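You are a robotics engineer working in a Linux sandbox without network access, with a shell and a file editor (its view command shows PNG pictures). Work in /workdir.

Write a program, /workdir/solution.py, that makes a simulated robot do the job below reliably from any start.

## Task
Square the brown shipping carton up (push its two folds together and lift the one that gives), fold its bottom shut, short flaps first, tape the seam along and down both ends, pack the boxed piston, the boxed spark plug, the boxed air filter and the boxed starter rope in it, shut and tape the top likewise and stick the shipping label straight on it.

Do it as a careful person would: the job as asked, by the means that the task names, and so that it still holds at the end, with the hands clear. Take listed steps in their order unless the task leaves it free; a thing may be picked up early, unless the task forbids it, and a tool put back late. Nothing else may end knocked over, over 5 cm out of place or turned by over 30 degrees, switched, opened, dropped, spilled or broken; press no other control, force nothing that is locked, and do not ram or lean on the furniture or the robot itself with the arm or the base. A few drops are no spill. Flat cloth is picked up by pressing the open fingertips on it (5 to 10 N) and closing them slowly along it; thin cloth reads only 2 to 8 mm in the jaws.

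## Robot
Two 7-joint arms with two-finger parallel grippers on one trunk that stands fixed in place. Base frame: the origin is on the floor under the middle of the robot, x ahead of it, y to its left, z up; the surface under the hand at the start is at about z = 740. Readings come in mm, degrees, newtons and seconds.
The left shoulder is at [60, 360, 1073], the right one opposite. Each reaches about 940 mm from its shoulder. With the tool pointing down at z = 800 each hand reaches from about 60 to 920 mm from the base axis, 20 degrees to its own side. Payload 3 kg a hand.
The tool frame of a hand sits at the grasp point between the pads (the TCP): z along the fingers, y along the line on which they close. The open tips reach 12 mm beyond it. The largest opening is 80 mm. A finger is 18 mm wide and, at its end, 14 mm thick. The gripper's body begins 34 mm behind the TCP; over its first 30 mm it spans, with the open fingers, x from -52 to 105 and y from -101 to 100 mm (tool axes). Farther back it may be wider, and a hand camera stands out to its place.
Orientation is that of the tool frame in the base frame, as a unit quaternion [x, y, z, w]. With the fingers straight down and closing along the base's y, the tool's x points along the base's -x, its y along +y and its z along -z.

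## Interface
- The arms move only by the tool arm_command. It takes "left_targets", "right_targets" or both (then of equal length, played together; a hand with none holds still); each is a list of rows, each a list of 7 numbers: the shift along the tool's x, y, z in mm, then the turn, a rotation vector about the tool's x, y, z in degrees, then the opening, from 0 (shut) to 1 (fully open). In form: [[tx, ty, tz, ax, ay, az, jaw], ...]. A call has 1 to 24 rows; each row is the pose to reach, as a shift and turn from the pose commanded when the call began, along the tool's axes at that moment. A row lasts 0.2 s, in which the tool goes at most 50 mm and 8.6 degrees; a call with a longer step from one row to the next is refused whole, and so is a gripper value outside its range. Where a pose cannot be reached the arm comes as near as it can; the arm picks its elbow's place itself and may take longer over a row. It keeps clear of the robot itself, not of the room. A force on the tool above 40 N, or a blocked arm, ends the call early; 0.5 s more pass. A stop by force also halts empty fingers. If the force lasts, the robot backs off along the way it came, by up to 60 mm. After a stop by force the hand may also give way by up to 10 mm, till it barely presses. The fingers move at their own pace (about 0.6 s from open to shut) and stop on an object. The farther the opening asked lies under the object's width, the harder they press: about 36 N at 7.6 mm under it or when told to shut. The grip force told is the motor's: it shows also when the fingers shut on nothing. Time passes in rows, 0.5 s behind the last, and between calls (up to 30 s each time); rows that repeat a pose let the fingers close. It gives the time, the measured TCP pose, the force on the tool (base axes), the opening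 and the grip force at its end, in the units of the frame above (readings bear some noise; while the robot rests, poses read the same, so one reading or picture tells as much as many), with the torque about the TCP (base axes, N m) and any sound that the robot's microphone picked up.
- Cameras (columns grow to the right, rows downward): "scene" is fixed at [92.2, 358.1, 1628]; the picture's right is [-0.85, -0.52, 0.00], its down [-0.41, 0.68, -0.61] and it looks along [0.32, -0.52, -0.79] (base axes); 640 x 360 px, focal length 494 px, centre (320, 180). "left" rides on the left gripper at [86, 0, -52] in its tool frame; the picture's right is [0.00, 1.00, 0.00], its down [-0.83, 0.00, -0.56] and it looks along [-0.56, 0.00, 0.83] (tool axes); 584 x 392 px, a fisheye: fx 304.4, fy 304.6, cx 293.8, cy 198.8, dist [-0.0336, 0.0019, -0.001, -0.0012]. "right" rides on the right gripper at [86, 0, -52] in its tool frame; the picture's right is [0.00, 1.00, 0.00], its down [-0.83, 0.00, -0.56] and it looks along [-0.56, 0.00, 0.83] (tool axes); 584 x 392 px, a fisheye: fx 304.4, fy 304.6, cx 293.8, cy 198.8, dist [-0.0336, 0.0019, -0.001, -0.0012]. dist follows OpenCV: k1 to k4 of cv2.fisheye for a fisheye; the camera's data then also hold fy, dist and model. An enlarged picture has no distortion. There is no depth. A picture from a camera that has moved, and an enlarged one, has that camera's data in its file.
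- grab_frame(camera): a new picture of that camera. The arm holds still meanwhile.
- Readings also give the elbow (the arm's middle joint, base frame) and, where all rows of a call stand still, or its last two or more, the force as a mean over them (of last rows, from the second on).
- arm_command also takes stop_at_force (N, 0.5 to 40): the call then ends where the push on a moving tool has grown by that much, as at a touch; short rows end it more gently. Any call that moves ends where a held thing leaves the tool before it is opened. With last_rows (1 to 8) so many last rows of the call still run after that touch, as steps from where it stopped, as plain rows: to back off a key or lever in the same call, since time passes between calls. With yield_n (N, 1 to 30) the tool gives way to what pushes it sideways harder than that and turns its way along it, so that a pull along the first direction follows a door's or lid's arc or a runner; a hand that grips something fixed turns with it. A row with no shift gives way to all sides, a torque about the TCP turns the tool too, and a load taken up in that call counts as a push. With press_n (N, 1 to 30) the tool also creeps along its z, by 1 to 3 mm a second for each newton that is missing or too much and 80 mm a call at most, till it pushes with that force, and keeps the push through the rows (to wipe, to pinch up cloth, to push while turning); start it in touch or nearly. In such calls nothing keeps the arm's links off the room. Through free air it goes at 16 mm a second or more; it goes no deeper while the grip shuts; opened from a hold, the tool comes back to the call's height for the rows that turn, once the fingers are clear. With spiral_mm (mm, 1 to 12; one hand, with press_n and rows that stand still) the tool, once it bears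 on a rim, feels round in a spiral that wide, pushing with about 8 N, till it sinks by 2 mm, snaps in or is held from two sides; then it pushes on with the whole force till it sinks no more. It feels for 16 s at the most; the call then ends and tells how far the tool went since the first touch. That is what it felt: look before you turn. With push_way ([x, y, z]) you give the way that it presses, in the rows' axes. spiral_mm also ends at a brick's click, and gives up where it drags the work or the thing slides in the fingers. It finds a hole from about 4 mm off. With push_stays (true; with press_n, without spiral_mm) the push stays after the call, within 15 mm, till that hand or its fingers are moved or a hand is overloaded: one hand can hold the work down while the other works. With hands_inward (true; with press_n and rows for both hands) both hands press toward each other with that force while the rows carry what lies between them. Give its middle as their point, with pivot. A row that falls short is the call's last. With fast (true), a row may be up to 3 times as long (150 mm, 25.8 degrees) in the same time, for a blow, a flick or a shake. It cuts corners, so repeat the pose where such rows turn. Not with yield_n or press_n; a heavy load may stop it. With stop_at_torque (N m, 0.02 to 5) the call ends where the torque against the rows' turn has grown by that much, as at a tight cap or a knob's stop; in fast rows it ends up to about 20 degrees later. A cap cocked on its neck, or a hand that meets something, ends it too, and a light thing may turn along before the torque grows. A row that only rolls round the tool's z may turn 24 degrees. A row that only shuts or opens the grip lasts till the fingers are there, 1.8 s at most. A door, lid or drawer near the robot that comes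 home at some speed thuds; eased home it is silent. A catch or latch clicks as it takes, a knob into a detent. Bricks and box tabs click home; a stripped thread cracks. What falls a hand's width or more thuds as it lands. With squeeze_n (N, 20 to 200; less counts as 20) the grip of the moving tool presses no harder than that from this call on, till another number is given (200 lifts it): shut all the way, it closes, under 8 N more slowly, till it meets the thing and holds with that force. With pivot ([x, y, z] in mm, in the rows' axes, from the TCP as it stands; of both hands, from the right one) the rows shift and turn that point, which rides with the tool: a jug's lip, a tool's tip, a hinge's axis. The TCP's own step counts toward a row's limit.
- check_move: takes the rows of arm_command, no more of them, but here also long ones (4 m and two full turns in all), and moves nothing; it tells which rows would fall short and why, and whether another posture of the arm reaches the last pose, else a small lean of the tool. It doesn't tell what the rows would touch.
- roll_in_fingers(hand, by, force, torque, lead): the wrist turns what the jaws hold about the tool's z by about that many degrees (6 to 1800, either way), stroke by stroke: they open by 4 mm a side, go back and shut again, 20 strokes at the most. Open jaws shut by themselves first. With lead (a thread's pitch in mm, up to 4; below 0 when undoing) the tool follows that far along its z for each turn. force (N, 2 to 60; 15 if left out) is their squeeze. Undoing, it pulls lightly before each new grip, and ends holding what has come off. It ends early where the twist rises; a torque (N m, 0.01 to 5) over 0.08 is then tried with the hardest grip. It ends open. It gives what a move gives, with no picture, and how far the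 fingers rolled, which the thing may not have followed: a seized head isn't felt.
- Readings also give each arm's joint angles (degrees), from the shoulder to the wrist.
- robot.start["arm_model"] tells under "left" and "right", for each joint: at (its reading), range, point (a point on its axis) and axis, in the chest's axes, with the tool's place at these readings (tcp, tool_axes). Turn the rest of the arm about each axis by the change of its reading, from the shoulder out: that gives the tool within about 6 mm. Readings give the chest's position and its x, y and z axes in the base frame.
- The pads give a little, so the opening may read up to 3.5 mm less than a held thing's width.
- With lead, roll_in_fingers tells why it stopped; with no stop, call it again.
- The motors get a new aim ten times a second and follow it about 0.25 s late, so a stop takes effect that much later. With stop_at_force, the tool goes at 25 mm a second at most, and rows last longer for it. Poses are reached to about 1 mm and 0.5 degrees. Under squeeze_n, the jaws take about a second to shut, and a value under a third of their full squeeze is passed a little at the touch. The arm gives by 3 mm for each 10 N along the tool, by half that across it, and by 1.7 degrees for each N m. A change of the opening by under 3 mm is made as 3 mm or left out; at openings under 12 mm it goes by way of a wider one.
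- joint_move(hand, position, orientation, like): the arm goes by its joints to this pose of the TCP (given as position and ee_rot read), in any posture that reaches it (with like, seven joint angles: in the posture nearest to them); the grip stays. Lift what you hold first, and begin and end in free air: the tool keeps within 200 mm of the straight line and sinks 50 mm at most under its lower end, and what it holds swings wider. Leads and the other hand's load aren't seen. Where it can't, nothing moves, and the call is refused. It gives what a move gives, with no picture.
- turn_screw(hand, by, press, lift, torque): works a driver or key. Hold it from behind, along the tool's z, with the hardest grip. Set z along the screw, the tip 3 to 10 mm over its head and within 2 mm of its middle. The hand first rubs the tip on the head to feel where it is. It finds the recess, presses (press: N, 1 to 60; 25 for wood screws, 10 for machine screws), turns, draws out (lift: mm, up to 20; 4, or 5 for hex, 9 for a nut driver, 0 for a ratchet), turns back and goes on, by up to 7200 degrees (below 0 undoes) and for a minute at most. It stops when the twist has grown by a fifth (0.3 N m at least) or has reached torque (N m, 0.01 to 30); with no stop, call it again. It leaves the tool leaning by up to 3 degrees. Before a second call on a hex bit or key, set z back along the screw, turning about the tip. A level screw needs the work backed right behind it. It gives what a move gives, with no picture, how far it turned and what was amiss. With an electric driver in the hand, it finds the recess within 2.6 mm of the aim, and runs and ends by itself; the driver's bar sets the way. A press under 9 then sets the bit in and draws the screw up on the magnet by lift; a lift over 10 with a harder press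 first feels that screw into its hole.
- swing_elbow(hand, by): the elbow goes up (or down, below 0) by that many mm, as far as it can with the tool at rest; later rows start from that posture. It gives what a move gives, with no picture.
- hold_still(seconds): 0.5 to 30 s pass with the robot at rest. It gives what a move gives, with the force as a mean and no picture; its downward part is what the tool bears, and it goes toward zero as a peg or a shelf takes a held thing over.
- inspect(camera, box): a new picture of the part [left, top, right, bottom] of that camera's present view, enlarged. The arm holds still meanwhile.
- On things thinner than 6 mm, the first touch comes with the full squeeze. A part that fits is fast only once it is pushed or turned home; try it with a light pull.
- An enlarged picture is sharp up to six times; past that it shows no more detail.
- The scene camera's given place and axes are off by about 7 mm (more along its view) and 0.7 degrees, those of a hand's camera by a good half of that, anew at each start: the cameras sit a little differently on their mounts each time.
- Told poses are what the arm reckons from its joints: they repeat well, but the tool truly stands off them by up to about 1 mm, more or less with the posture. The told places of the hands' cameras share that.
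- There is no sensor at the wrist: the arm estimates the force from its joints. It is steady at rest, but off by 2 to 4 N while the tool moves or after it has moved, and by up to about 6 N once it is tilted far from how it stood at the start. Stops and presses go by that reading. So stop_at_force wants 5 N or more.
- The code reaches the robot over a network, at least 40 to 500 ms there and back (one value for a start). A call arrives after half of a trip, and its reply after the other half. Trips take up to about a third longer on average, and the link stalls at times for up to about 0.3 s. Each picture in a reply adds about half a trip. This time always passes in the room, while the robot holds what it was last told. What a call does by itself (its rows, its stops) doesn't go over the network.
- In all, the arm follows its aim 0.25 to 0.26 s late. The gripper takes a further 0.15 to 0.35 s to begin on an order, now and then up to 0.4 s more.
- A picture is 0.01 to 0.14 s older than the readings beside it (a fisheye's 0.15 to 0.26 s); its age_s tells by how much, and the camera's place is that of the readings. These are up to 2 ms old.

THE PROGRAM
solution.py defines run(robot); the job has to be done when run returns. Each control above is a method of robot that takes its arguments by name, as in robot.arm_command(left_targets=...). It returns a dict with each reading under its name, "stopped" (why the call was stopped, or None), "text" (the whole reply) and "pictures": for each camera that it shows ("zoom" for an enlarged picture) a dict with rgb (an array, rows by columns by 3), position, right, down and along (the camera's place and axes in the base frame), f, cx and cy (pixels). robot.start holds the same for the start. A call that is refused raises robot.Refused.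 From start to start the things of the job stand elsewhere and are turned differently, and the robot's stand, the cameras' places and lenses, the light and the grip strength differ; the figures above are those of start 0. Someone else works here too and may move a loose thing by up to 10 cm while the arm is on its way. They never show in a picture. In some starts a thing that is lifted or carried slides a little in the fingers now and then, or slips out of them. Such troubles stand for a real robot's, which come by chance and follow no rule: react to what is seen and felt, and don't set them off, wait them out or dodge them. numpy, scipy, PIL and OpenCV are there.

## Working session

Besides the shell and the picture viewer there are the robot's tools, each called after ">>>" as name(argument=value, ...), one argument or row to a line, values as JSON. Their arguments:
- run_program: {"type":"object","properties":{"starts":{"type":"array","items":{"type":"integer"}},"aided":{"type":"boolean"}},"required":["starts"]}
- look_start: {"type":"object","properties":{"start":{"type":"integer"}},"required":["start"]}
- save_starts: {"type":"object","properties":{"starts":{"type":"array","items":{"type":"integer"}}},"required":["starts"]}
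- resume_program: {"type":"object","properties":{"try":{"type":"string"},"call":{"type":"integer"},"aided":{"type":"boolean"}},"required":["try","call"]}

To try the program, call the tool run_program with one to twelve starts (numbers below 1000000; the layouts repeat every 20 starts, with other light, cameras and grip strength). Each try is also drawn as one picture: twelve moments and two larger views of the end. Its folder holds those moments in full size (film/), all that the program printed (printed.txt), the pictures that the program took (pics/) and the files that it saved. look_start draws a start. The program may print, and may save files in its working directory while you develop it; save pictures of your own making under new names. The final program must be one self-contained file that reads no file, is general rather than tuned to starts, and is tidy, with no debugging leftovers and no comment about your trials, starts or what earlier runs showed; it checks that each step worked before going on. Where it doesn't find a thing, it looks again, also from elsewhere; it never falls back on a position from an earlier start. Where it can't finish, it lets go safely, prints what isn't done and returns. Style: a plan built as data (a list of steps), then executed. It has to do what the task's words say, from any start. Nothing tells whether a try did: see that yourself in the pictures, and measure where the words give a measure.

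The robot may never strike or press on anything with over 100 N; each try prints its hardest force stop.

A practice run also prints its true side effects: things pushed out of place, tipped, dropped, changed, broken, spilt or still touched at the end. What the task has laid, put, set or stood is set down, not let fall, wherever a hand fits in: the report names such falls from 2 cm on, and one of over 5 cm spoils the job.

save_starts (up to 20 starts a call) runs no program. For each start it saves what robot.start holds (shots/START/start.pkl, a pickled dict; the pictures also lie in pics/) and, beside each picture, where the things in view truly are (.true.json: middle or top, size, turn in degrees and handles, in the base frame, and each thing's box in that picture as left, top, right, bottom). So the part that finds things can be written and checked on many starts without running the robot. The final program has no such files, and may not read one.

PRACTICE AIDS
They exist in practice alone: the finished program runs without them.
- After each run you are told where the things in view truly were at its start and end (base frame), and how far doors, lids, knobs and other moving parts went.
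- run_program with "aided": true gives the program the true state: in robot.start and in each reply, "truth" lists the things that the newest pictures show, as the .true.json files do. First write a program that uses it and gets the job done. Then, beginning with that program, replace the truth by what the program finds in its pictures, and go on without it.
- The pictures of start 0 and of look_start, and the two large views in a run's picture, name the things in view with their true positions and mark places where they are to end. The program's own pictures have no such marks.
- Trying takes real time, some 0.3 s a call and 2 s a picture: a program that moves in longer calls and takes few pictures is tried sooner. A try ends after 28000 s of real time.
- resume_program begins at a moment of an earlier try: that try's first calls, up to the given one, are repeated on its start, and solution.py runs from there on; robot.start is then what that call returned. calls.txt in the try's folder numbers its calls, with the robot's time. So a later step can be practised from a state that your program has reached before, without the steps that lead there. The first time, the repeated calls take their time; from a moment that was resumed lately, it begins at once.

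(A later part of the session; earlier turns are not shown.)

```bash
cd /workdir && ls && wc -l src/* dev/* tmp/*.py
```

```text
__pycache__
dev
pics
runs
shots
solution.py
src
start0
tmp
   320 src/core.py
    77 src/dbg.py
    45 src/eyes_truth.py
     3 src/mk
   458 src/skills.py
   107 dev/base.py
    30 dev/coll.py
    18 dev/e1.py
    30 dev/e10.py
    27 dev/e11.py
    28 dev/e12.py
    31 dev/e13.py
    33 dev/e14.py
    25 dev/e15.py
    18 dev/e16.py
    22 dev/e17.py
    20 dev/e2.py
    10 dev/e3.py
    16 dev/e4.py
    25 dev/e5.py
    17 dev/e6.py
    26 dev/e7.py
     4 dev/e8.py
    24 dev/e9.py
     0 dev/extra.json
    27 dev/geo.py
    43 dev/kin.py
     2 dev/lg
    45 dev/lib2.py
     3 dev/mall
     2 dev/mk.sh
   109 dev/mock.py
    24 dev/mockeyes.py
     1 dev/model.py
     2 dev/mv
    61 dev/pik.py
    55 dev/plan.py
    36 dev/sq.py
    17 dev/t1.py
    21 dev/t2.py
    15 dev/t3.py
    15 dev/t4.py
    23 dev/t5.py
    32 dev/t6.py
    12 tmp/lay.py
    15 tmp/mont.py
     6 tmp/plan.py
     6 tmp/r.py
    18 tmp/s1.py
     9 tmp/s2.py
    20 tmp/s3.py
    11 tmp/s4.py
   364 tmp/sk_dbg.py
     7 tmp/t.py
  2415 total
```

```bash
cd /workdir && cat src/core.py
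```

```text
"""Erects a shipping carton, packs it, tapes it shut and labels it. Lengths in mm, angles in degrees."""
from collections import namedtuple

import cv2
import numpy as np
from scipy.ndimage import map_coordinates
from scipy.optimize import least_squares
from scipy.spatial.distance import cdist
from scipy.spatial.transform import Rotation

# ---------------------------------------------------------------- geometry

X, Y, Z = np.eye(3)
SIDES = ('left', 'right')
TABLE = 740.0
TIP, TIP_X, TIP_Y = 12.4, 8.7, 13.5     # a fingertip's reach past the TCP, half width and thickness


class Trouble(Exception):
    """Something did not go as planned."""


def vec(*values):
    return np.array(values, float)


def unit(v):
    return v / np.linalg.norm(v)


def sin(angle):
    return np.sin(np.radians(angle))


def cos(angle):
    return np.cos(np.radians(angle))


def heading(yaw):
    return vec(cos(yaw), sin(yaw), 0)


def yaw_of(v):
    return np.degrees(np.arctan2(v[1], v[0]))


def wrap(angle, period=360):
    return (angle + period / 2) % period - period / 2


def level(p, z):
    return vec(p[0], p[1], z)


def turn(axis, angle):
    return Rotation.from_rotvec(unit(axis) * np.radians(angle)).as_matrix()


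def tool_axes(along, camera):
    """Orientation with the fingers along one direction and the camera's side toward another."""
    z = unit(along)
    x = unit(camera - z * (camera @ z))
    return np.column_stack([x, np.cross(z, x), z])


class Pose(namedtuple('Pose', 'p R jaw')):
    """Place, orientation and opening of a hand."""

    def by(self, shift):
        return self._replace(p=self.p + shift)

    def at(self, z):
        return self._replace(p=level(self.p, z))

    def opened(self, jaw):
        return self._replace(jaw=jaw)

    def gap(self, other):
        return np.linalg.norm(other.p - self.p), np.degrees(Rotation.from_matrix(self.R.T @ other.R).magnitude())

    def toward(self, other, steps):
        twist = Rotation.from_matrix(self.R.T @ other.R).as_rotvec()
        return [Pose(self.p + k * (other.p - self.p), self.R @ Rotation.from_rotvec(k * twist).as_matrix(), other.jaw)
                for k in np.arange(1, steps + 1) / steps]


class Thing(namedtuple('Thing', 'c yaw size')):
    """An upright box: its middle, the heading of its length, and its size."""

    @property
    def axes(self):
        return turn(Z, self.yaw)

    def part(self, offset, size):
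        return Thing(self.c + self.axes @ offset, self.yaw, size)

    def outline(self):
        k = np.linspace(-.5, .5, 9)
        rim = np.array([(a, b, .5) for a in k for b in k if .5 in (abs(a), abs(b))])
        return self.c + rim * self.size @ self.axes.T

    def clearance(self, points):
        """The least level distance to those points that are higher than the box's bottom."""
        local = (points - self.c) @ self.axes
        return np.min((abs(local[:, :2]) - self.size[:2] / 2).max(1), initial=99, where=local[:, 2] > -self.size[2] / 2)

    def distance(self, points):
        """The least distance to the points, below 0 if one lies inside."""
        beyond = abs((points - self.c) @ self.axes) - self.size / 2
        return np.min(np.linalg.norm(np.maximum(beyond, 0), axis=1) + np.minimum(beyond.max(1), 0))


def grid(*spans):
    return np.stack(np.meshgrid(*[np.linspace(*span) for span in spans]), -1).reshape(-1, len(spans))


def hand_points(pose):
    """Points on the parts of a hand that come near things: fingers, body, the block and the camera."""
    fingers = [grid((-TIP_X, TIP_X, 2), (k * pose.jaw / 2, k * (pose.jaw / 2 + TIP_Y), 2), (-30, TIP, 4)) for k in (-1, 1)]
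    parts = [grid((-20, 20, 3), (-100, 100, 21), (-100, -35, 3)), grid((-52, -28, 2), (-16, 16, 3), (-82, -46, 2)),
             grid((78, 100, 2), (-13, 13, 2), (-48, -48, 1)), grid((115, 115, 1), (-13, 13, 2), (-90, -64, 2))]
    return pose.p + np.vstack(fingers + parts) @ pose.R.T


def steps_between(a, b, mm, degrees):
    length, angle = a.gap(b)
    return int(np.ceil(max(1, length / mm, angle / degrees)))


def on_wall(point, normal, back, tilt, jaw):
    """Both fingertips set edge-on against a wall, the hand coming from `back` and leaning off the wall by tilt."""
    R = tool_axes(-back * cos(tilt) - normal * sin(tilt), normal * cos(tilt) - back * sin(tilt))
    return Pose(point - R @ vec(TIP_X * np.clip((tilt - 90) / 5, -1, 1), 0, TIP), R, jaw)


# ---------------------------------------------------------------- arms

HAND_RODS = [(vec(0, 0, -245), vec(0, 0, -125), 50, 3), (vec(0, -72, -68), vec(0, 72, -68), 34, 4), (vec(-40, 0, -64), vec(96, 0, -64), 24, 3)]


class Arm:
    """Kinematics of one arm for many postures at once; foretells how it follows a path."""

    def __init__(self, start, side):
        model, chest = start['arm_model'][side], vec(*start['chest position'])
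        self.at = vec(*model['at'])
        self.low, self.high = np.array(model['range'], float).T
        self.points = np.array(model['point']) + chest
        self.axes = np.array([unit(vec(*axis)) for axis in model['axis']])
        self.tcp, self.R = vec(*model['tcp']) + chest, np.array(model['tool_axes']).T
        self.forearm = (self.points[4] - self.points[3]) @ self.axes[4]
        self.load = []                  # rods (from, to, radius, balls) of what the hand carries, in its frame

    def forward(self, Q):
        R, shift, points, axes = np.tile(np.eye(3), (len(Q), 1, 1)), 0, [], []
        for i in range(7):
            points.append(R @ self.points[i] + shift)
            axes.append(R @ self.axes[i])
            R = R @ Rotation.from_rotvec(np.radians(Q[:, i:i + 1] - self.at[i]) * self.axes[i]).as_matrix()
            shift = points[-1] - R @ self.points[i]
        return R @ self.tcp + shift, R @ self.R, np.stack(points, 1), np.stack(axes, 1)

    def step(self, Q, pose, damping=1e-5):
        p, R, points, axes = self.forward(Q)
        error = np.c_[(pose.p - p) / 1000, Rotation.from_matrix(pose.R @ R.transpose(0, 2, 1)).as_rotvec()]
        J = np.concatenate([np.cross(axes, p[:, None] - points) / 1000, axes], 2)
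        change = np.degrees(J @ np.linalg.solve(J.transpose(0, 2, 1) @ J + damping * np.eye(6), error[..., None]))[..., 0]
        size = abs(change).max(1)
        return Q + change * np.minimum(1, 25 / (size + 1e-9))[:, None], size

    def balls(self, Q):
        """The links and the load as balls: (posture, ball, [x, y, z, radius])."""
        p, R, points, axes = self.forward(Q)
        rods = [(points[:, 1], points[:, 2], 68, 5), (points[:, 3] - 40 * axes[:, 3], points[:, 3] + 40 * axes[:, 3], 60, 2),
                (points[:, 4] - self.forearm * axes[:, 4], points[:, 4], 60, 7),
                (points[:, 4] - 45 * axes[:, 5], points[:, 4] + 45 * axes[:, 5], 55, 2)]
        rods += [(p + R @ a, p + R @ b, radius, n) for a, b, radius, n in HAND_RODS + self.load]
        return np.stack([np.c_[a + k * (b - a), np.full(len(Q), radius)] for a, b, radius, n in rods for k in np.linspace(0, 1, n)], 1)

    def comfort(self, Q, other):
        """Margin to joint ends, wrist singularity, table, side wall, mast and the other arm's balls."""
        balls = self.balls(Q)
        centres, radii = balls[..., :3], balls[0, :, 3]
        elbow, wrist = centres[:, 5:7].mean(1), centres[:, 14:16]
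        margins = [np.minimum(Q - self.low, self.high - Q).min(1), Q[:, 5] - 3, (elbow[:, 2] - 1020) / 4,
                   (480 - elbow[:, 1]) / 3, (wrist[..., 2].min(1) - 820) / 2,
                   (np.hypot(centres[..., 0], centres[..., 1]) - radii - 60).min(1) / 3]
        if other is not None:
            apart = cdist(centres.reshape(-1, 3), other[:, :3]).reshape(len(Q), len(radii), -1) - radii[:, None] - other[:, 3]
            margins.append(apart.min((1, 2)) / 2)
        return np.min(margins, 0)

    def follow(self, Q, path, others):
        """Postures at the path's poses, with the least and the mean comfort on the way."""
        trace, margins = [Q], [self.comfort(Q, others[0])]
        for a, b, before, after in zip(path, path[1:], others, others[1:]):
            n = steps_between(a, b, 25, 6)
            for k, pose in enumerate(a.toward(b, n), 1):
                Q, size = self.step(Q, pose)
                Q, rest = self.step(Q, pose)
                other = None if before is None or after is None else before + (after - before) * k / n
                margins.append(np.min([self.comfort(Q, other), 45 - 1.2 * size, 40 - 10 * rest], 0))
            trace.append(Q)
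        return np.stack(trace, 1), np.min(margins, 0), np.mean(margins, 0)

    def best_posture(self, path, now, others):
        Q = np.random.default_rng(0).uniform([-70, -20, -70, 70, -130, 10, -190], [70, 50, 70, 160, 130, 150, 100], (120, 7))
        for i in range(30):
            Q, size = self.step(Q, path[0], 1e-2 if i < 15 else 1e-5)
            Q = np.clip(Q, self.low, self.high)
        Q = Q[size < .1]
        if not len(Q):
            return None, -99
        traces, least, mean = self.follow(Q, path, others)
        best = np.argmax(np.minimum(least, 22) + .05 * mean - .015 * abs(Q[:, 2]) - .015 * abs(Q - now).max(1))
        return traces[best], least[best]


class Hands:
    """Moves the hands along poses given in the base frame."""

    def __init__(self, robot):
        self.robot, self.reply, self.heard = robot, robot.start, []
        self.arms = {side: Arm(robot.start, side) for side in SIDES}
        self.aim = {side: self.pose(side) for side in SIDES}

    def pose(self, side):
        R = Rotation.from_quat(self.reply[side + '_ee_rot']).as_matrix()
        return Pose(vec(*self.reply[side + '_position']), R, self.reply[side + '_gripper_width'])

    def force(self, side):
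        return vec(*self.reply[side + '_wrist_force'])

    def wrench(self, side):
        return np.array([self.reply[side + '_wrist_force'], self.reply[side + '_torque']])

    def joints(self, side):
        return vec(*self.reply[side + '_joint angles'])

    def adopt(self, side):
        self.aim[side] = self.pose(side).opened(self.aim[side].jaw)

    def trim(self, *sides):
        """In free air: takes up the small drift between where the hands were sent and where they are."""
        for side in sides:
            self.aim[side] = self.aim[side]._replace(p=self.pose(side).p)

    def move(self, speed=45, spin=8, touch=None, loose=False, **paths):
        """Plays the hands' paths together, at most `speed` mm and `spin` degrees a row.

        With `touch` (N) the move ends at a contact and tells so. With `loose` it goes on where
        something leaves the fingers. Any other stop is Trouble.
        """
        sides = list(paths)
        rows, last = [], [self.aim[side] for side in sides]
        for poses in zip(*paths.values()):
            n = max(steps_between(a, b, speed, spin) for a, b in zip(last, poses))
            rows += zip(*(a.toward(b, n) for a, b in zip(last, poses)))
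            last = poses
        while rows:
            starts = [self.aim[side] for side in sides]
            n = next((i for i, row in enumerate(rows[:24]) if any(a.gap(b)[1] > 150 for a, b in zip(starts, row))), 24)
            call, rows = rows[:n], rows[n:]
            args = {'stop_at_force': touch} if touch else {}
            for side, start, poses in zip(sides, starts, zip(*call)):
                args[side + '_targets'] = [np.r_[start.R.T @ (q.p - start.p), Rotation.from_matrix(start.R.T @ q.R).as_rotvec(degrees=True),
                                                 np.clip(q.jaw / 80, 0, 1)].tolist() for q in poses]
                self.aim[side] = poses[-1]
            self.reply = self.robot.arm_command(**args)
            self.heard += [line for line in self.reply['text'].splitlines() if 'heard' in line]
            why = self.reply['stopped'] or ('out of reach' if 'out of reach' in self.reply['text'] else None)
            if why:
                for side in sides:
                    self.adopt(side)
                if touch and 'as much as was asked' in why:
                    return True
                if not (loose and 'left the tool' in why):
                    raise Trouble(why)
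                rest = [call[-1]] + rows
                return self.move(speed, spin, touch, loose, **dict(zip(sides, zip(*rest))))
        return False

    def go(self, side, *path, **options):
        return self.move(**{side: path}, **options)

    def both(self, *pairs, **options):
        return self.move(**dict(zip(SIDES, zip(*pairs))), **options)

    def shift(self, side, by, **options):
        return self.go(side, self.aim[side].by(by), **options)

    def set_jaw(self, side, jaw, rows=4):
        self.go(side, *[self.aim[side].opened(jaw)] * rows, loose=True)

    def ready(self, side, path, partner=None):
        """Brings a raised hand to the path's first pose, in a posture from which the arm can follow the rest.

        `partner` gives the other arm's postures along the path, if that moves too. Returns this arm's.
        """
        other = SIDES[side == 'left']
        arm, now = self.arms[side], self.joints(side)
        standing = self.arms[other].balls(self.joints(other)[None])[0]
        others = [standing] * len(path) if partner is None else list(self.arms[other].balls(partner))
        traces, least, _ = arm.follow(now[None], [self.aim[side], *path], [standing, *others])
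        trace, direct = traces[0, 1:], least[0]
        if direct < 14:
            better, margin = arm.best_posture(path, now, others)
            if max(direct, margin) < 0:
                raise Trouble(f'the {side} arm has no posture for this')
            if margin > direct + 3:
                trace = better
                self.reply = self.robot.joint_move(hand=side, position=path[0].p.tolist(), like=trace[0].tolist(),
                                                   orientation=Rotation.from_matrix(path[0].R).as_quat().tolist())
                self.aim[side] = path[0].opened(self.aim[side].jaw)
                if self.reply['stopped']:
                    self.adopt(side)
                    raise Trouble(self.reply['stopped'])
        if abs(self.aim[side].jaw - path[0].jaw) > 1 or max(self.aim[side].gap(path[0])) > 2:
            self.go(side, path[0])
        return trace
```

```bash
cd /workdir && cat src/skills.py
```

```text
# ---------------------------------------------------------------- the job

LENGTH, WIDTH, WALL, FLAP, BOARD = 240.0, 170.0, 102.0, 85.0, 3.5     # between the hinges
ON_FLAPS, UPRIGHT = TABLE + FLAP + WALL / 2, TABLE + 1 + WALL / 2       # heights of the walls' middle
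HIGH, CARRY = 1130.0, 1030.0                                            # clear all that is on the table
SQUARE_YAW = 266.0
SHOULDER = {'left': vec(60, 360, 1073), 'right': vec(60, -360, 1073)}
GRIP_TILT, ROLLER, LEG = 22.0, vec(177, -32, 0), 62.0
GUN_PARTS = [(vec(-52, 0, 0), vec(130, 22, 28)), (vec(103, 19, 0), vec(174, 126, 52))]
GUN_RODS = [(vec(-105, 0, 0), vec(0, 0, 0), 18, 4), (vec(40, 5, 0), vec(165, -25, 0), 32, 4), (vec(45, 45, 0), vec(95, 45, 0), 36, 2)]
PARKED = {'left': Pose(vec(430, 300, HIGH), tool_axes(-Z, -X), 80), 'right': Pose(vec(430, -520, HIGH), tool_axes(-Z, -X), 80)}


class Carton(namedtuple('Carton', 'c yaw')):
    """The erected carton: middle of its walls and the heading of its length, toward the right hand."""

    @property
    def along(self):
        return heading(self.yaw)

    @property
    def across(self):
        return heading(self.yaw + 90)

    @property
    def top(self):
        return self.c + (WALL / 2 + BOARD) * Z

    def short_hinge(self, outward):
        return self.c + outward * LENGTH / 2 + (WALL / 2 - 4) * Z

    def long_hinge(self, outward):
        return self.c + outward * WIDTH / 2 + WALL / 2 * Z


def way_up(side, pose):
    """Out of a wall's way: up, then on up to where the arm is at ease while the hand rights itself."""
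    lean = level(-pose.R[:, 2], 0)
    righted = Rotation.align_vectors([-Z], [pose.R[:, 2]])[0].as_matrix() @ pose.R
    reach = level(pose.p + 90 * lean - SHOULDER[side], 0)
    at_ease = SHOULDER[side] + unit(reach) * np.clip(np.linalg.norm(reach), 380, 570)
    return [pose.by(60 * Z + 25 * lean), Pose(level(at_ease, HIGH), righted, pose.jaw)]


class Job:
    def __init__(self, robot):
        self.hands = Hands(robot)
        self.eyes = Eyes(robot, self.hands)
        self.edge = self.things = self.berth = self.carton = self.gun_rest = None
        self.stacks = {-1: 0, 1: 0}

    # ------------------------------------------------------------ small moves

    def lift(self, *sides, speed=35):
        paths = {side: [self.hands.aim[side].at(max(HIGH, self.hands.aim[side].p[2]))] for side in sides}
        self.hands.move(speed=speed, loose=True, **paths)

    def park(self, side):
        if max(self.hands.aim[side].gap(PARKED[side])) > 5:
            self.hands.ready(side, [PARKED[side]])

    def approach(self, pairs):
        """Brings both hands to just above the first of these pairs of poses, ready to follow them."""
        self.park('left')
        left, right = ([*way_up(side, path[0])[::-1], *path, *way_up(side, path[-1])] for side, path in zip(SIDES, zip(*pairs)))
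        self.hands.ready('left', left, self.hands.ready('right', right))
        self.hands.both((left[1], right[1]), speed=35)

    def withdraw(self, *sides):
        self.hands.move(speed=30, loose=True, **{side: way_up(side, self.hands.aim[side]) for side in sides})

    def see_carton(self, z, state):
        self.park('left')
        self.carton = self.eyes.carton(Carton(level(self.carton.c, z), self.carton.yaw), state)
        return self.carton

    # ------------------------------------------------------------ erecting

    def survey(self):
        self.edge, self.things = self.eyes.survey()
        room = (self.edge - 230) / 2
        self.berth = Carton(vec(448 + room, -200, 0), 249 - .16 * room)

    def room_for_squaring(self, flat):
        """The nearest place for the flat carton where the hands fit beside both folds."""
        gun = self.things['gun']
        points = np.vstack([thing.outline() for name, thing in self.things.items() if name != 'gun']
                           + [gun.part(*part).outline() for part in GUN_PARTS])
        hand_spaces = [(vec(-225, 0, 50), vec(40, 70, 100)), (vec(220, 0, 50), vec(30, 70, 100)), (vec(210, 0, 90), vec(20, 200, 100)),
                       (vec(-225, 0, 90), vec(40, 210, 100)), (vec(-270, 0, 90), vec(140, 40, 100))]
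        farthest = max(flat.outline()[:, 0].max(), self.edge + 385)

        def between(goal, k):
            return Thing(flat.c + k * (goal.c - flat.c), flat.yaw + k * (goal.yaw - flat.yaw), flat.size)

        def merit(goal):
            room = min(goal.part(*space).clearance(points) for space in hand_spaces)
            way = [between(goal, k) for k in (.25, .5, .75, 1)]
            rubbing = max(min(8, flat.clearance(points)) - min(step.clearance(points) for step in way),
                          max(step.outline()[:, 0].max() for step in way) - farthest, self.edge + 90 - goal.c[0], 0)
            moved = np.linalg.norm(goal.c - flat.c) + 2 * abs(goal.yaw - flat.yaw)
            cramped = max(0, abs(goal.yaw - SQUARE_YAW) - (goal.c[0] - 320) / 20) + max(0, abs(goal.c[0] - 530) - 90) / 4
            return min(room, 12) - 3 * rubbing - .04 * moved - 4 * (moved > 0) - 2 * cramped

        return max((Thing(flat.c + vec(x, y, 0), yaw, flat.size) for x in range(-90, 76, 15) for y in range(-75, 76, 15)
                    for yaw in (flat.yaw, *(SQUARE_YAW + np.arange(-12, 13, 6)))), key=merit)

    def make_room(self):
        """Slides the flat carton under the fingertips to where it can be squared."""
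        hands = self.hands
        self.park('left')
        flat = self.eyes.flat_carton()
        goal = self.room_for_squaring(flat)
        log('   slide', flat.c, flat.yaw, goal.c - flat.c, goal.yaw)
        if np.allclose(goal.c, flat.c) and goal.yaw == flat.yaw:
            return

        def pair(k, height):
            c, u = flat.c + k * (goal.c - flat.c), heading(flat.yaw + k * (goal.yaw - flat.yaw))
            return [Pose(level(c + l * u, TABLE + height + TIP), tool_axes(-Z, np.sign(l) * u), 36) for l in (-95, 135)]

        self.approach([pair(k, 10) for k in (0, .5, 1)])
        hands.both(pair(0, 40), speed=20)
        hands.both(pair(0, 16), speed=8)
        hands.both(pair(0, 5), speed=2)
        note(self, 'pressed')
        hands.both(*[pair(k, 5) for k in np.linspace(.2, 1, 5)], speed=6, spin=2)
        note(self, 'slid')
        hands.both(pair(1, 20), speed=5)
        self.withdraw(*SIDES)

    def square_up(self):
        """Squeezes the folds together, lifts the one that gives and bends the tube past square, so that it stays."""
        hands = self.hands
        self.park('left')
        flat = self.eyes.flat_carton()
        u = heading(flat.yaw)
        fold = level(flat.c - (LENGTH + WIDTH) / 2 * u, TABLE + BOARD)

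        def pair(angle, slide, left_tilt, squeeze, right_tilt, press=0):
            low = fold + slide * u
            inset = squeeze / 2 - BOARD * sin(angle)
            left = on_wall(low + inset * u + (2 * TIP_X * sin(left_tilt) - .5) * Z, -u, Z, left_tilt, 36)
            edge = low + (LENGTH - inset + WIDTH * cos(angle)) * u + (WIDTH * sin(angle) + BOARD - press) * Z
            right = on_wall(edge, u, Z, -right_tilt, 36)
            return left, right.by(8.4 * right.R[:, 2])

        wide = pair(2, 0, 3, -20, 12)
        rising = [pair(*stage) for stage in [
            (2, 0, 3, 22, 12), (7, 0, 3, 22, 12), (12, 0, 3, 18, 12), (20, 8, 3, 12, 14), (30, 20, 3, 10, 18), (45, 48, 3, 8, 24),
            (60, 85, 14, 6, 30), (75, 120, 28, 4, 38), (84, 135, 34, 2, 44, 3), (90, 135, 34, 0, 46, 6)]]
        over = [pair(angle, 135, 0, 0, 46, 6)[1] for angle in (100, 110, 120, 128, 138)]
        self.approach([wide] + rising)
        hands.both([pose.by(30 * Z) for pose in wide], speed=15)
        hands.both(wide, speed=6)
        hands.both(rising[0], speed=3)
        note(self, 'squeezed')
        hands.both(rising[1], speed=2)
        hands.both(*rising[2:], speed=5, spin=2)
        note(self, 'risen')
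        hands.shift('left', -20 * u + 20 * Z, speed=5)
        hands.go('left', hands.aim['left'].by(-50 * u + 80 * Z), way_up('left', hands.aim['left'].by(-150 * u))[1], speed=30)
        hands.go('right', *over[:-1], speed=6)
        hands.go('right', over[-1], touch=10)
        note(self, 'over')
        hands.go('right', *[pair(angle, 135, 0, 0, 46)[1] for angle in (125, 112, 100)], speed=8)
        hands.shift('right', 25 * u + 35 * Z, speed=6)
        hands.shift('right', 40 * u + 30 * Z, speed=15)
        self.withdraw('right')
        self.carton = Carton(level(flat.c + 45 * u, TABLE + WIDTH / 2 + BOARD), flat.yaw)

    def transport(self, stages, spot, lead=0, jaw=14):
        """Clasps the carton by its end walls, carries it through the stages (middle, yaw, roll, hands' tilt) and lets go.

        The fingers lie at `spot` (away from the robot, up) from the walls' middle, and the hands are rolled by `lead`.
        """
        def clasp(c, yaw, roll, tilt, squeeze=12):
            along = heading(yaw)
            middle = c + turn(along, -roll) @ (spot[0] * heading(yaw + 90) + spot[1] * Z)
            return [on_wall(middle + side * (LENGTH / 2 + BOARD - squeeze / 2) * along, side * along,
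                            turn(along, -roll - lead) @ Z, tilt, jaw) for side in (-1, 1)]

        hands = self.hands
        pairs = [clasp(*stage) for stage in stages]
        wide, free = clasp(*stages[0], -36), clasp(*stages[-1], -36)
        self.approach([wide, *pairs, free])
        hands.both(wide, speed=15)
        hands.both(pairs[0], speed=4)
        note(self, 'clasped')
        hands.both(*pairs[1:-1], speed=14, spin=5)
        hands.both(pairs[-1], speed=4)
        note(self, 'set down')
        hands.both(free, speed=6)
        self.withdraw(*SIDES)

    def stand_up(self):
        """Stands the tube on its top flaps at the work place."""
        tube = self.see_carton(self.carton.c[2], 'lying')
        goal = level(self.berth.c, ON_FLAPS)
        self.transport([(tube.c, tube.yaw, 0, 45), (tube.c + 70 * Z, tube.yaw, 0, 45), (goal + 55 * Z, self.berth.yaw, 25, 55),
                        (goal + 55 * Z, self.berth.yaw, 60, 70), (goal + 35 * Z, self.berth.yaw, 90, 82), (goal + 10 * Z, self.berth.yaw, 90, 82),
                        (goal - Z, self.berth.yaw, 90, 82)], (-28, 35), 10)
        self.carton = Carton(goal, self.berth.yaw)

    def turn_upright(self):
        """Rolls the carton over, onto its taped bottom."""
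        carton, goal = self.see_carton(ON_FLAPS, 'shut'), level(self.berth.c, UPRIGHT)
        high = level(self.berth.c, ON_FLAPS + 55)
        self.transport([(carton.c, carton.yaw, 0, 47), (carton.c + 40 * Z, carton.yaw, 0, 47)]
                       + [(high, self.berth.yaw, roll, 55 + roll / 3) for roll in range(0, 181, 30)]
                       + [(goal + 10 * Z, self.berth.yaw, 180, 118), (goal - Z, self.berth.yaw, 180, 118)], (0, -22), jaw=36)
        self.carton = Carton(goal, self.berth.yaw)

    # ------------------------------------------------------------ flaps

    def tip_flap(self, hinge, inward, R, final):
        """Sets the shut fingertips on a standing flap's edge and leads it inward along its arc."""
        def on_edge(angle, lift=0):
            edge = hinge + FLAP * (Z * cos(angle) + inward * sin(angle)) + BOARD * (Z * sin(angle) - inward * cos(angle) / 2)
            return Pose(edge - 7 * inward * sin(angle) ** 8 + (TIP + lift) * Z, R, 0)

        hands = self.hands
        hands.ready('right', [on_edge(0).at(max(HIGH, on_edge(0, 40).p[2])), on_edge(0), on_edge(final)])
        hands.go('right', on_edge(0, 25), speed=35)
        hands.trim('right')
        hands.go('right', on_edge(0, 5), speed=8)
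        if not hands.go('right', on_edge(0, -7), touch=5):
            raise Trouble('the fingers missed the edge of a flap')
        felt = np.clip(hands.aim['right'].p[2] - on_edge(0).p[2], -3, 3)
        note(self, f'edge {felt:.1f}')
        hands.go('right', *[on_edge(angle, felt + lift) for angle, lift in ((0, -4), (5, -5), (10, -5), (20, -3.5), (30, -1))], speed=5)
        hands.go('right', *[on_edge(angle) for angle in np.linspace(40, final, 5)], speed=8)
        note(self, 'tipped')
        hands.go('right', *[on_edge(angle, 5) for angle in (70, 55, 40)], on_edge(40, 45), speed=18)

    def crease_flap(self, hinge, inward, R):
        """Leads a half folded short flap into the carton and pinches it against its wall, so that it springs back to level."""
        def leading(angle, reach=48, off=0):
            face = hinge + reach * (Z * cos(angle) + inward * sin(angle)) + (BOARD + off) * (Z * sin(angle) - inward * cos(angle))
            return Pose(face - inward * (28 + TIP_Y * np.clip((95 - angle) / 10, 0, 1)) + TIP * Z, R, 56)

        def pinch(jaw):
            return Pose(hinge + inward * (jaw / 2 - BOARD) + (TIP - 41) * Z, R, jaw)

        hands = self.hands
        first = leading(35, off=8)
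        hands.go('right', first.at(hands.aim['right'].p[2]), first, speed=20)
        hands.go('right', *[leading(angle) for angle in (45, 60, 75, 85, 95, 110, 125)], leading(138, 50), speed=7, loose=True)
        note(self, 'led')
        hands.go('right', pinch(40), pinch(40), pinch(30), pinch(30), pinch(23), pinch(23), pinch(23), speed=6, loose=True)
        note(self, 'pinched')
        hands.go('right', *[pinch(56).by(-4 * inward)] * 3, pinch(56).by(-4 * inward + 45 * Z), speed=12, loose=True)
        hands.shift('right', 110 * Z, speed=30)

    def fold_short_flaps(self, z):
        for end, state in ((1, 'open'), (-1, 'one short')):
            carton = self.see_carton(z, state)
            outward, R = end * carton.along, tool_axes(-Z, -carton.across)
            hinge = carton.short_hinge(outward) + 27 * carton.across
            self.tip_flap(hinge, -outward, R, 80)
            self.crease_flap(hinge, -outward, R)
            self.lift('right')

    def fold_long_flaps(self, z):
        for side, state in ((-1, 'shorts'), (1, 'one long')):
            carton = self.see_carton(z, state)
            outward = side * carton.across
            self.tip_flap(carton.long_hinge(outward), -outward, tool_axes(-Z, -carton.across), 91)
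            self.lift('right')

    # ------------------------------------------------------------ packing

    def grip_on(self, item, obstacles, final):
        """The grip across a box that best clears its neighbours, rolled if need be, and how far the box then hangs below the TCP."""
        options = []
        for quarter in range(4):
            length, width = item.size[[quarter % 2, 1 - quarter % 2]]
            toward = heading(item.yaw + 90 * quarter)
            point = item.c + np.clip(49 - length / 2, 0, length / 2 - 11) * toward
            for roll in (0, -6, 6, -12, 12, -17, 17) if width < 62 else ():
                jaw = width + 22
                height = max(item.size[2] - 6, 29, TIP + 5 + (jaw / 2 + TIP_Y) * abs(sin(roll)))
                pose = Pose(level(point, TABLE + height), turn(toward, roll) @ tool_axes(-Z, toward), jaw)
                room = min(thing.distance(hand_points(pose)) for thing in obstacles)
                merit = min(room, 8) + min(room, 20) / 10 - abs(roll) / 4 - pose.gap(final)[1] / 200
                options.append((merit, room, pose, width, height - width / 2 * abs(sin(roll))))
        merit, room, *best = max(options, key=lambda option: option[0])
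        log('   grip', round(room), best[0].R[:, 2], best[2])
        if room < 0:
            raise Trouble('there is no room for the hand')
        return best

    def pack(self, name):
        """Sets a box on the lower of two stacks in the carton's middle, where the short flaps pass them."""
        hands = self.hands
        carton = self.see_carton(UPRIGHT, 'empty')
        self.park('right')
        self.things.update(self.eyes.items())
        item = self.things.pop(name)
        side = min(self.stacks, key=self.stacks.get)
        outward = side * carton.across
        floor = Pose(level(carton.c + 28 * outward, TABLE + BOARD + self.stacks[side]), tool_axes(-Z, -outward), 0)
        grip, width, hang = self.grip_on(item, [*self.things.values(), Thing(level(carton.c, TABLE + 95), carton.yaw, vec(247, 177, 190))], floor)
        over, place = grip._replace(R=tool_axes(-Z, grip.R[:, 0])).at(CARRY), floor.by(hang * Z)
        hands.ready('left', [over.at(HIGH), grip, over])
        hands.go('left', grip.by(70 * Z), speed=35)
        hands.trim('left')
        hands.go('left', grip.by(25 * Z), speed=15)
        hands.go('left', grip, speed=6)
        hands.set_jaw('left', 0, 6)
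        note(self, 'gripped', at=item.c)
        hands.go('left', grip.opened(0).by(20 * Z), speed=6)
        hands.go('left', grip.opened(0).by(80 * Z), over.opened(0), speed=25)
        if abs(hands.pose('left').jaw - width) > 6:
            raise Trouble(f'the {name} is not in the hand')
        hands.ready('left', [place.at(CARRY), place])
        hands.go('left', place.by(175 * Z), speed=20)
        hands.trim('left')
        hands.go('left', place.by(110 * Z), speed=8)
        note(self, 'in')
        hands.go('left', place.by(14 * Z), speed=12)
        note(self, 'low')
        hands.go('left', place.at(max(place.p[2] - 3, TABLE + 35)), speed=3, touch=5)
        note(self, f'set {hands.pose("left").p[2] - place.p[2]:.1f}')
        hands.set_jaw('left', width + 18)
        hands.shift('left', 30 * Z, speed=8)
        hands.go('left', hands.aim['left'].at(CARRY), speed=20)
        self.lift('left')
        self.stacks[side] += item.size[2]

    # ------------------------------------------------------------ taping

    @staticmethod
    def gun_grip(axes):
        """The hand's orientation on the handle; axes: toward the roller, toward the roll's side, across."""
        return axes @ tool_axes(vec(sin(GRIP_TILT), 0, -cos(GRIP_TILT)), X)

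    def take_gun(self):
        hands = self.hands
        gun = self.eyes.gun()
        pose = Pose(gun.c, self.gun_grip(gun.axes), 46)
        hands.ready('right', [pose.at(HIGH), pose])
        hands.go('right', pose.by(40 * Z), speed=35)
        hands.go('right', pose, speed=8)
        hands.set_jaw('right', 0, 6)
        note(self, 'gun')
        self.gun_rest = pose.opened(0)
        hands.arms['right'].load = [(a @ self.gun_grip(np.eye(3)), b @ self.gun_grip(np.eye(3)), radius, n) for a, b, radius, n in GUN_RODS]
        hands.shift('right', 60 * Z, speed=10)
        hands.go('right', hands.aim['right'].at(HIGH + 80), speed=25)

    def put_gun_back(self):
        hands, rest = self.hands, self.gun_rest
        hands.ready('right', [rest.at(HIGH + 80), rest])
        hands.go('right', rest.by(30 * Z), speed=25)
        hands.go('right', rest.by(-3 * Z), touch=6)
        note(self, 'gun down')
        hands.set_jaw('right', 46)
        hands.arms['right'].load = []
        hands.shift('right', 40 * Z, speed=12)
        self.lift('right')

    def roller(self, l, height, lean=0):
        """The right hand's pose for the roller's axis at l along the seam and a height over it; lean tips the handle ahead."""
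        t = self.carton.along
        nose, trail = -(Z * cos(lean) + t * sin(lean)), Z * sin(lean) - t * cos(lean)
        axes = np.column_stack([nose, trail, np.cross(nose, trail)])
        return Pose(self.carton.top + l * t + height * Z - axes @ ROLLER, self.gun_grip(axes), 0)

    @staticmethod
    def pressing(point, back, jaw):
        """The edges of both fingertips on a level face, the hand leaning toward `back`."""
        R = tool_axes(-Z * cos(25) - back * sin(25), back)
        return Pose(point - R @ vec(TIP_X, 0, TIP), R, jaw)

    def straddle(self, angle, lift=0):
        """One finger of the left hand on each long flap, near its edge, where the flaps stand at this angle."""
        carton, reach = self.carton, 74
        apart = WIDTH / 2 - reach * sin(angle - 6) + BOARD * cos(angle)
        height = reach * cos(angle) + BOARD * (sin(angle) - 1) + lift
        point = carton.top + 75 * carton.along - 3 * cos(angle) * carton.across + height * Z
        return self.pressing(point, heading(carton.yaw - 148), min(80, 2 * apart / cos(32)))

    def beside_seam(self, lift):
        carton = self.carton
        return self.pressing(carton.top + 15 * carton.along - 64 * carton.across + lift * Z, -carton.across, 30)

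    def hold_shut(self):
        hands, roller, side = self.hands, self.roller, -self.carton.across
        route = [roller(-135, 135).by(160 * side), roller(-175, 50).by(110 * side), roller(-160, -60), roller(-135, 12), roller(-80, 12, 10), roller(0, 12, 10),
                 roller(112, 12, 10), roller(112, 12, 63), roller(135, -66, 63), roller(140, -66, 34), roller(200, 60, 25)]
        postures = hands.ready('right', route)
        note(self, 'jm')
        hands.go('right', *route[1:3], speed=20)
        above = self.straddle(35, 25)
        hands.ready('left', [above.by(200 * side + 60 * Z), above, *[self.straddle(90)] * 2, *[self.beside_seam(0)] * 2], postures[[2, 2, 2, 4, 4, 5]])
        hands.go('left', above, speed=30)
        hands.trim('left')
        for angles in ((35, 42, 48, 54), (60, 66, 72), (78, 84, 90)):
            hands.go('left', *[self.straddle(angle) for angle in angles], speed=4)
            note(self, angles)
        hands.go('left', self.straddle(90, -14), speed=2)
        note(self, 'held', 'z0')
        shot(self, 'left', 'held')
        if hands.pose('left').p[2] > self.straddle(90).p[2] + 4:
            raise Trouble('the long flaps do not lie flat')

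    def bear(self, pose, normal, force, unloaded):
        """Eases the roller onto a face till it bears on it with this force; returns the shift that took."""
        hands = self.hands
        arm = pose.R @ self.gun_grip(np.eye(3)).T @ ROLLER / 1000
        compliance = .25 + 18 * np.sum(np.cross(arm, normal) ** 2)
        weights = vec(1, 18)[:, None]
        wrenches = np.array([(weights * [axis, np.cross(arm, axis)]).ravel() for axis in np.eye(3)]).T
        shift = 0
        for _ in range(12):
            hands.go('right', pose.by(-shift * normal), speed=3)
            missing = force - normal @ np.linalg.lstsq(wrenches, (weights * (hands.wrench('right') - unloaded)).ravel())[0]
            log('   bear', round(shift, 1), round(force - missing, 1), hands.wrench('right')[0] - unloaded[0])
            if abs(missing) < force / 5:
                return -shift * normal
            shift += np.clip(missing * compliance, -3, 3)
        raise Trouble('the roller does not meet the carton')

    def tape(self):
        hands, roller, t = self.hands, self.roller, self.carton.along
        hands.go('right', roller(-150, -LEG), speed=10)
        hands.trim('right')
        unloaded = hands.wrench('right')
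        off = self.bear(roller(-142, -LEG), -t, 4.5, unloaded) - 6.5 * t
        hands.go('right', *[roller(*at).by(off) for at in ((-135.5, -3), (-136.5, 5), (-134.5, 10))], speed=5)
        hands.go('right', roller(-120, 10, 5), roller(-100, 9, 10), speed=4)
        off = self.bear(roller(-80, 9, 10), Z, 9, unloaded)
        note(self, 'on top')
        hands.go('left', self.straddle(90, 25), self.beside_seam(25), self.beside_seam(6), speed=15, spin=6)
        hands.go('left', self.beside_seam(-14), speed=2)
        note(self, 'aside')
        hands.go('right', roller(112, 9, 10).by(off), speed=8)
        hands.go('right', *[roller(112, 9 - lean / 40, lean).by(off) for lean in (25, 40, 52, 63)], speed=8, spin=2.5)
        hands.go('right', *[roller(l, h, 63).by(off) for l, h in ((124, 7), (134, 5), (143, -1), (147, -19), (143, -19))], speed=4)
        hands.trim('right')
        unloaded = hands.wrench('right')
        off = self.bear(roller(139, -19, 63), t, 6, unloaded)
        off += self.bear(roller(139, -40, 63).by(off), t, 6, unloaded)
        hands.heard = []
        hands.go('right', roller(139, -LEG, 63).by(off), speed=4)
        note(self, 'down')
        for lean in (50, 44, 41, 38, 35, 32):
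            hands.go('right', roller(128 + max(12, 26 * cos(lean) - 11 * sin(lean)), -LEG, lean).by(off), speed=3, spin=2)
            note(self, lean)
            if 'snap' in ''.join(hands.heard):
                break
        else:
            raise Trouble('the tape is not cut')
        hands.go('right', roller(165, -LEG, lean), speed=5)
        hands.go('right', roller(200, 60, 25), speed=15)
        note(self, 'off')
        self.withdraw('left')
```

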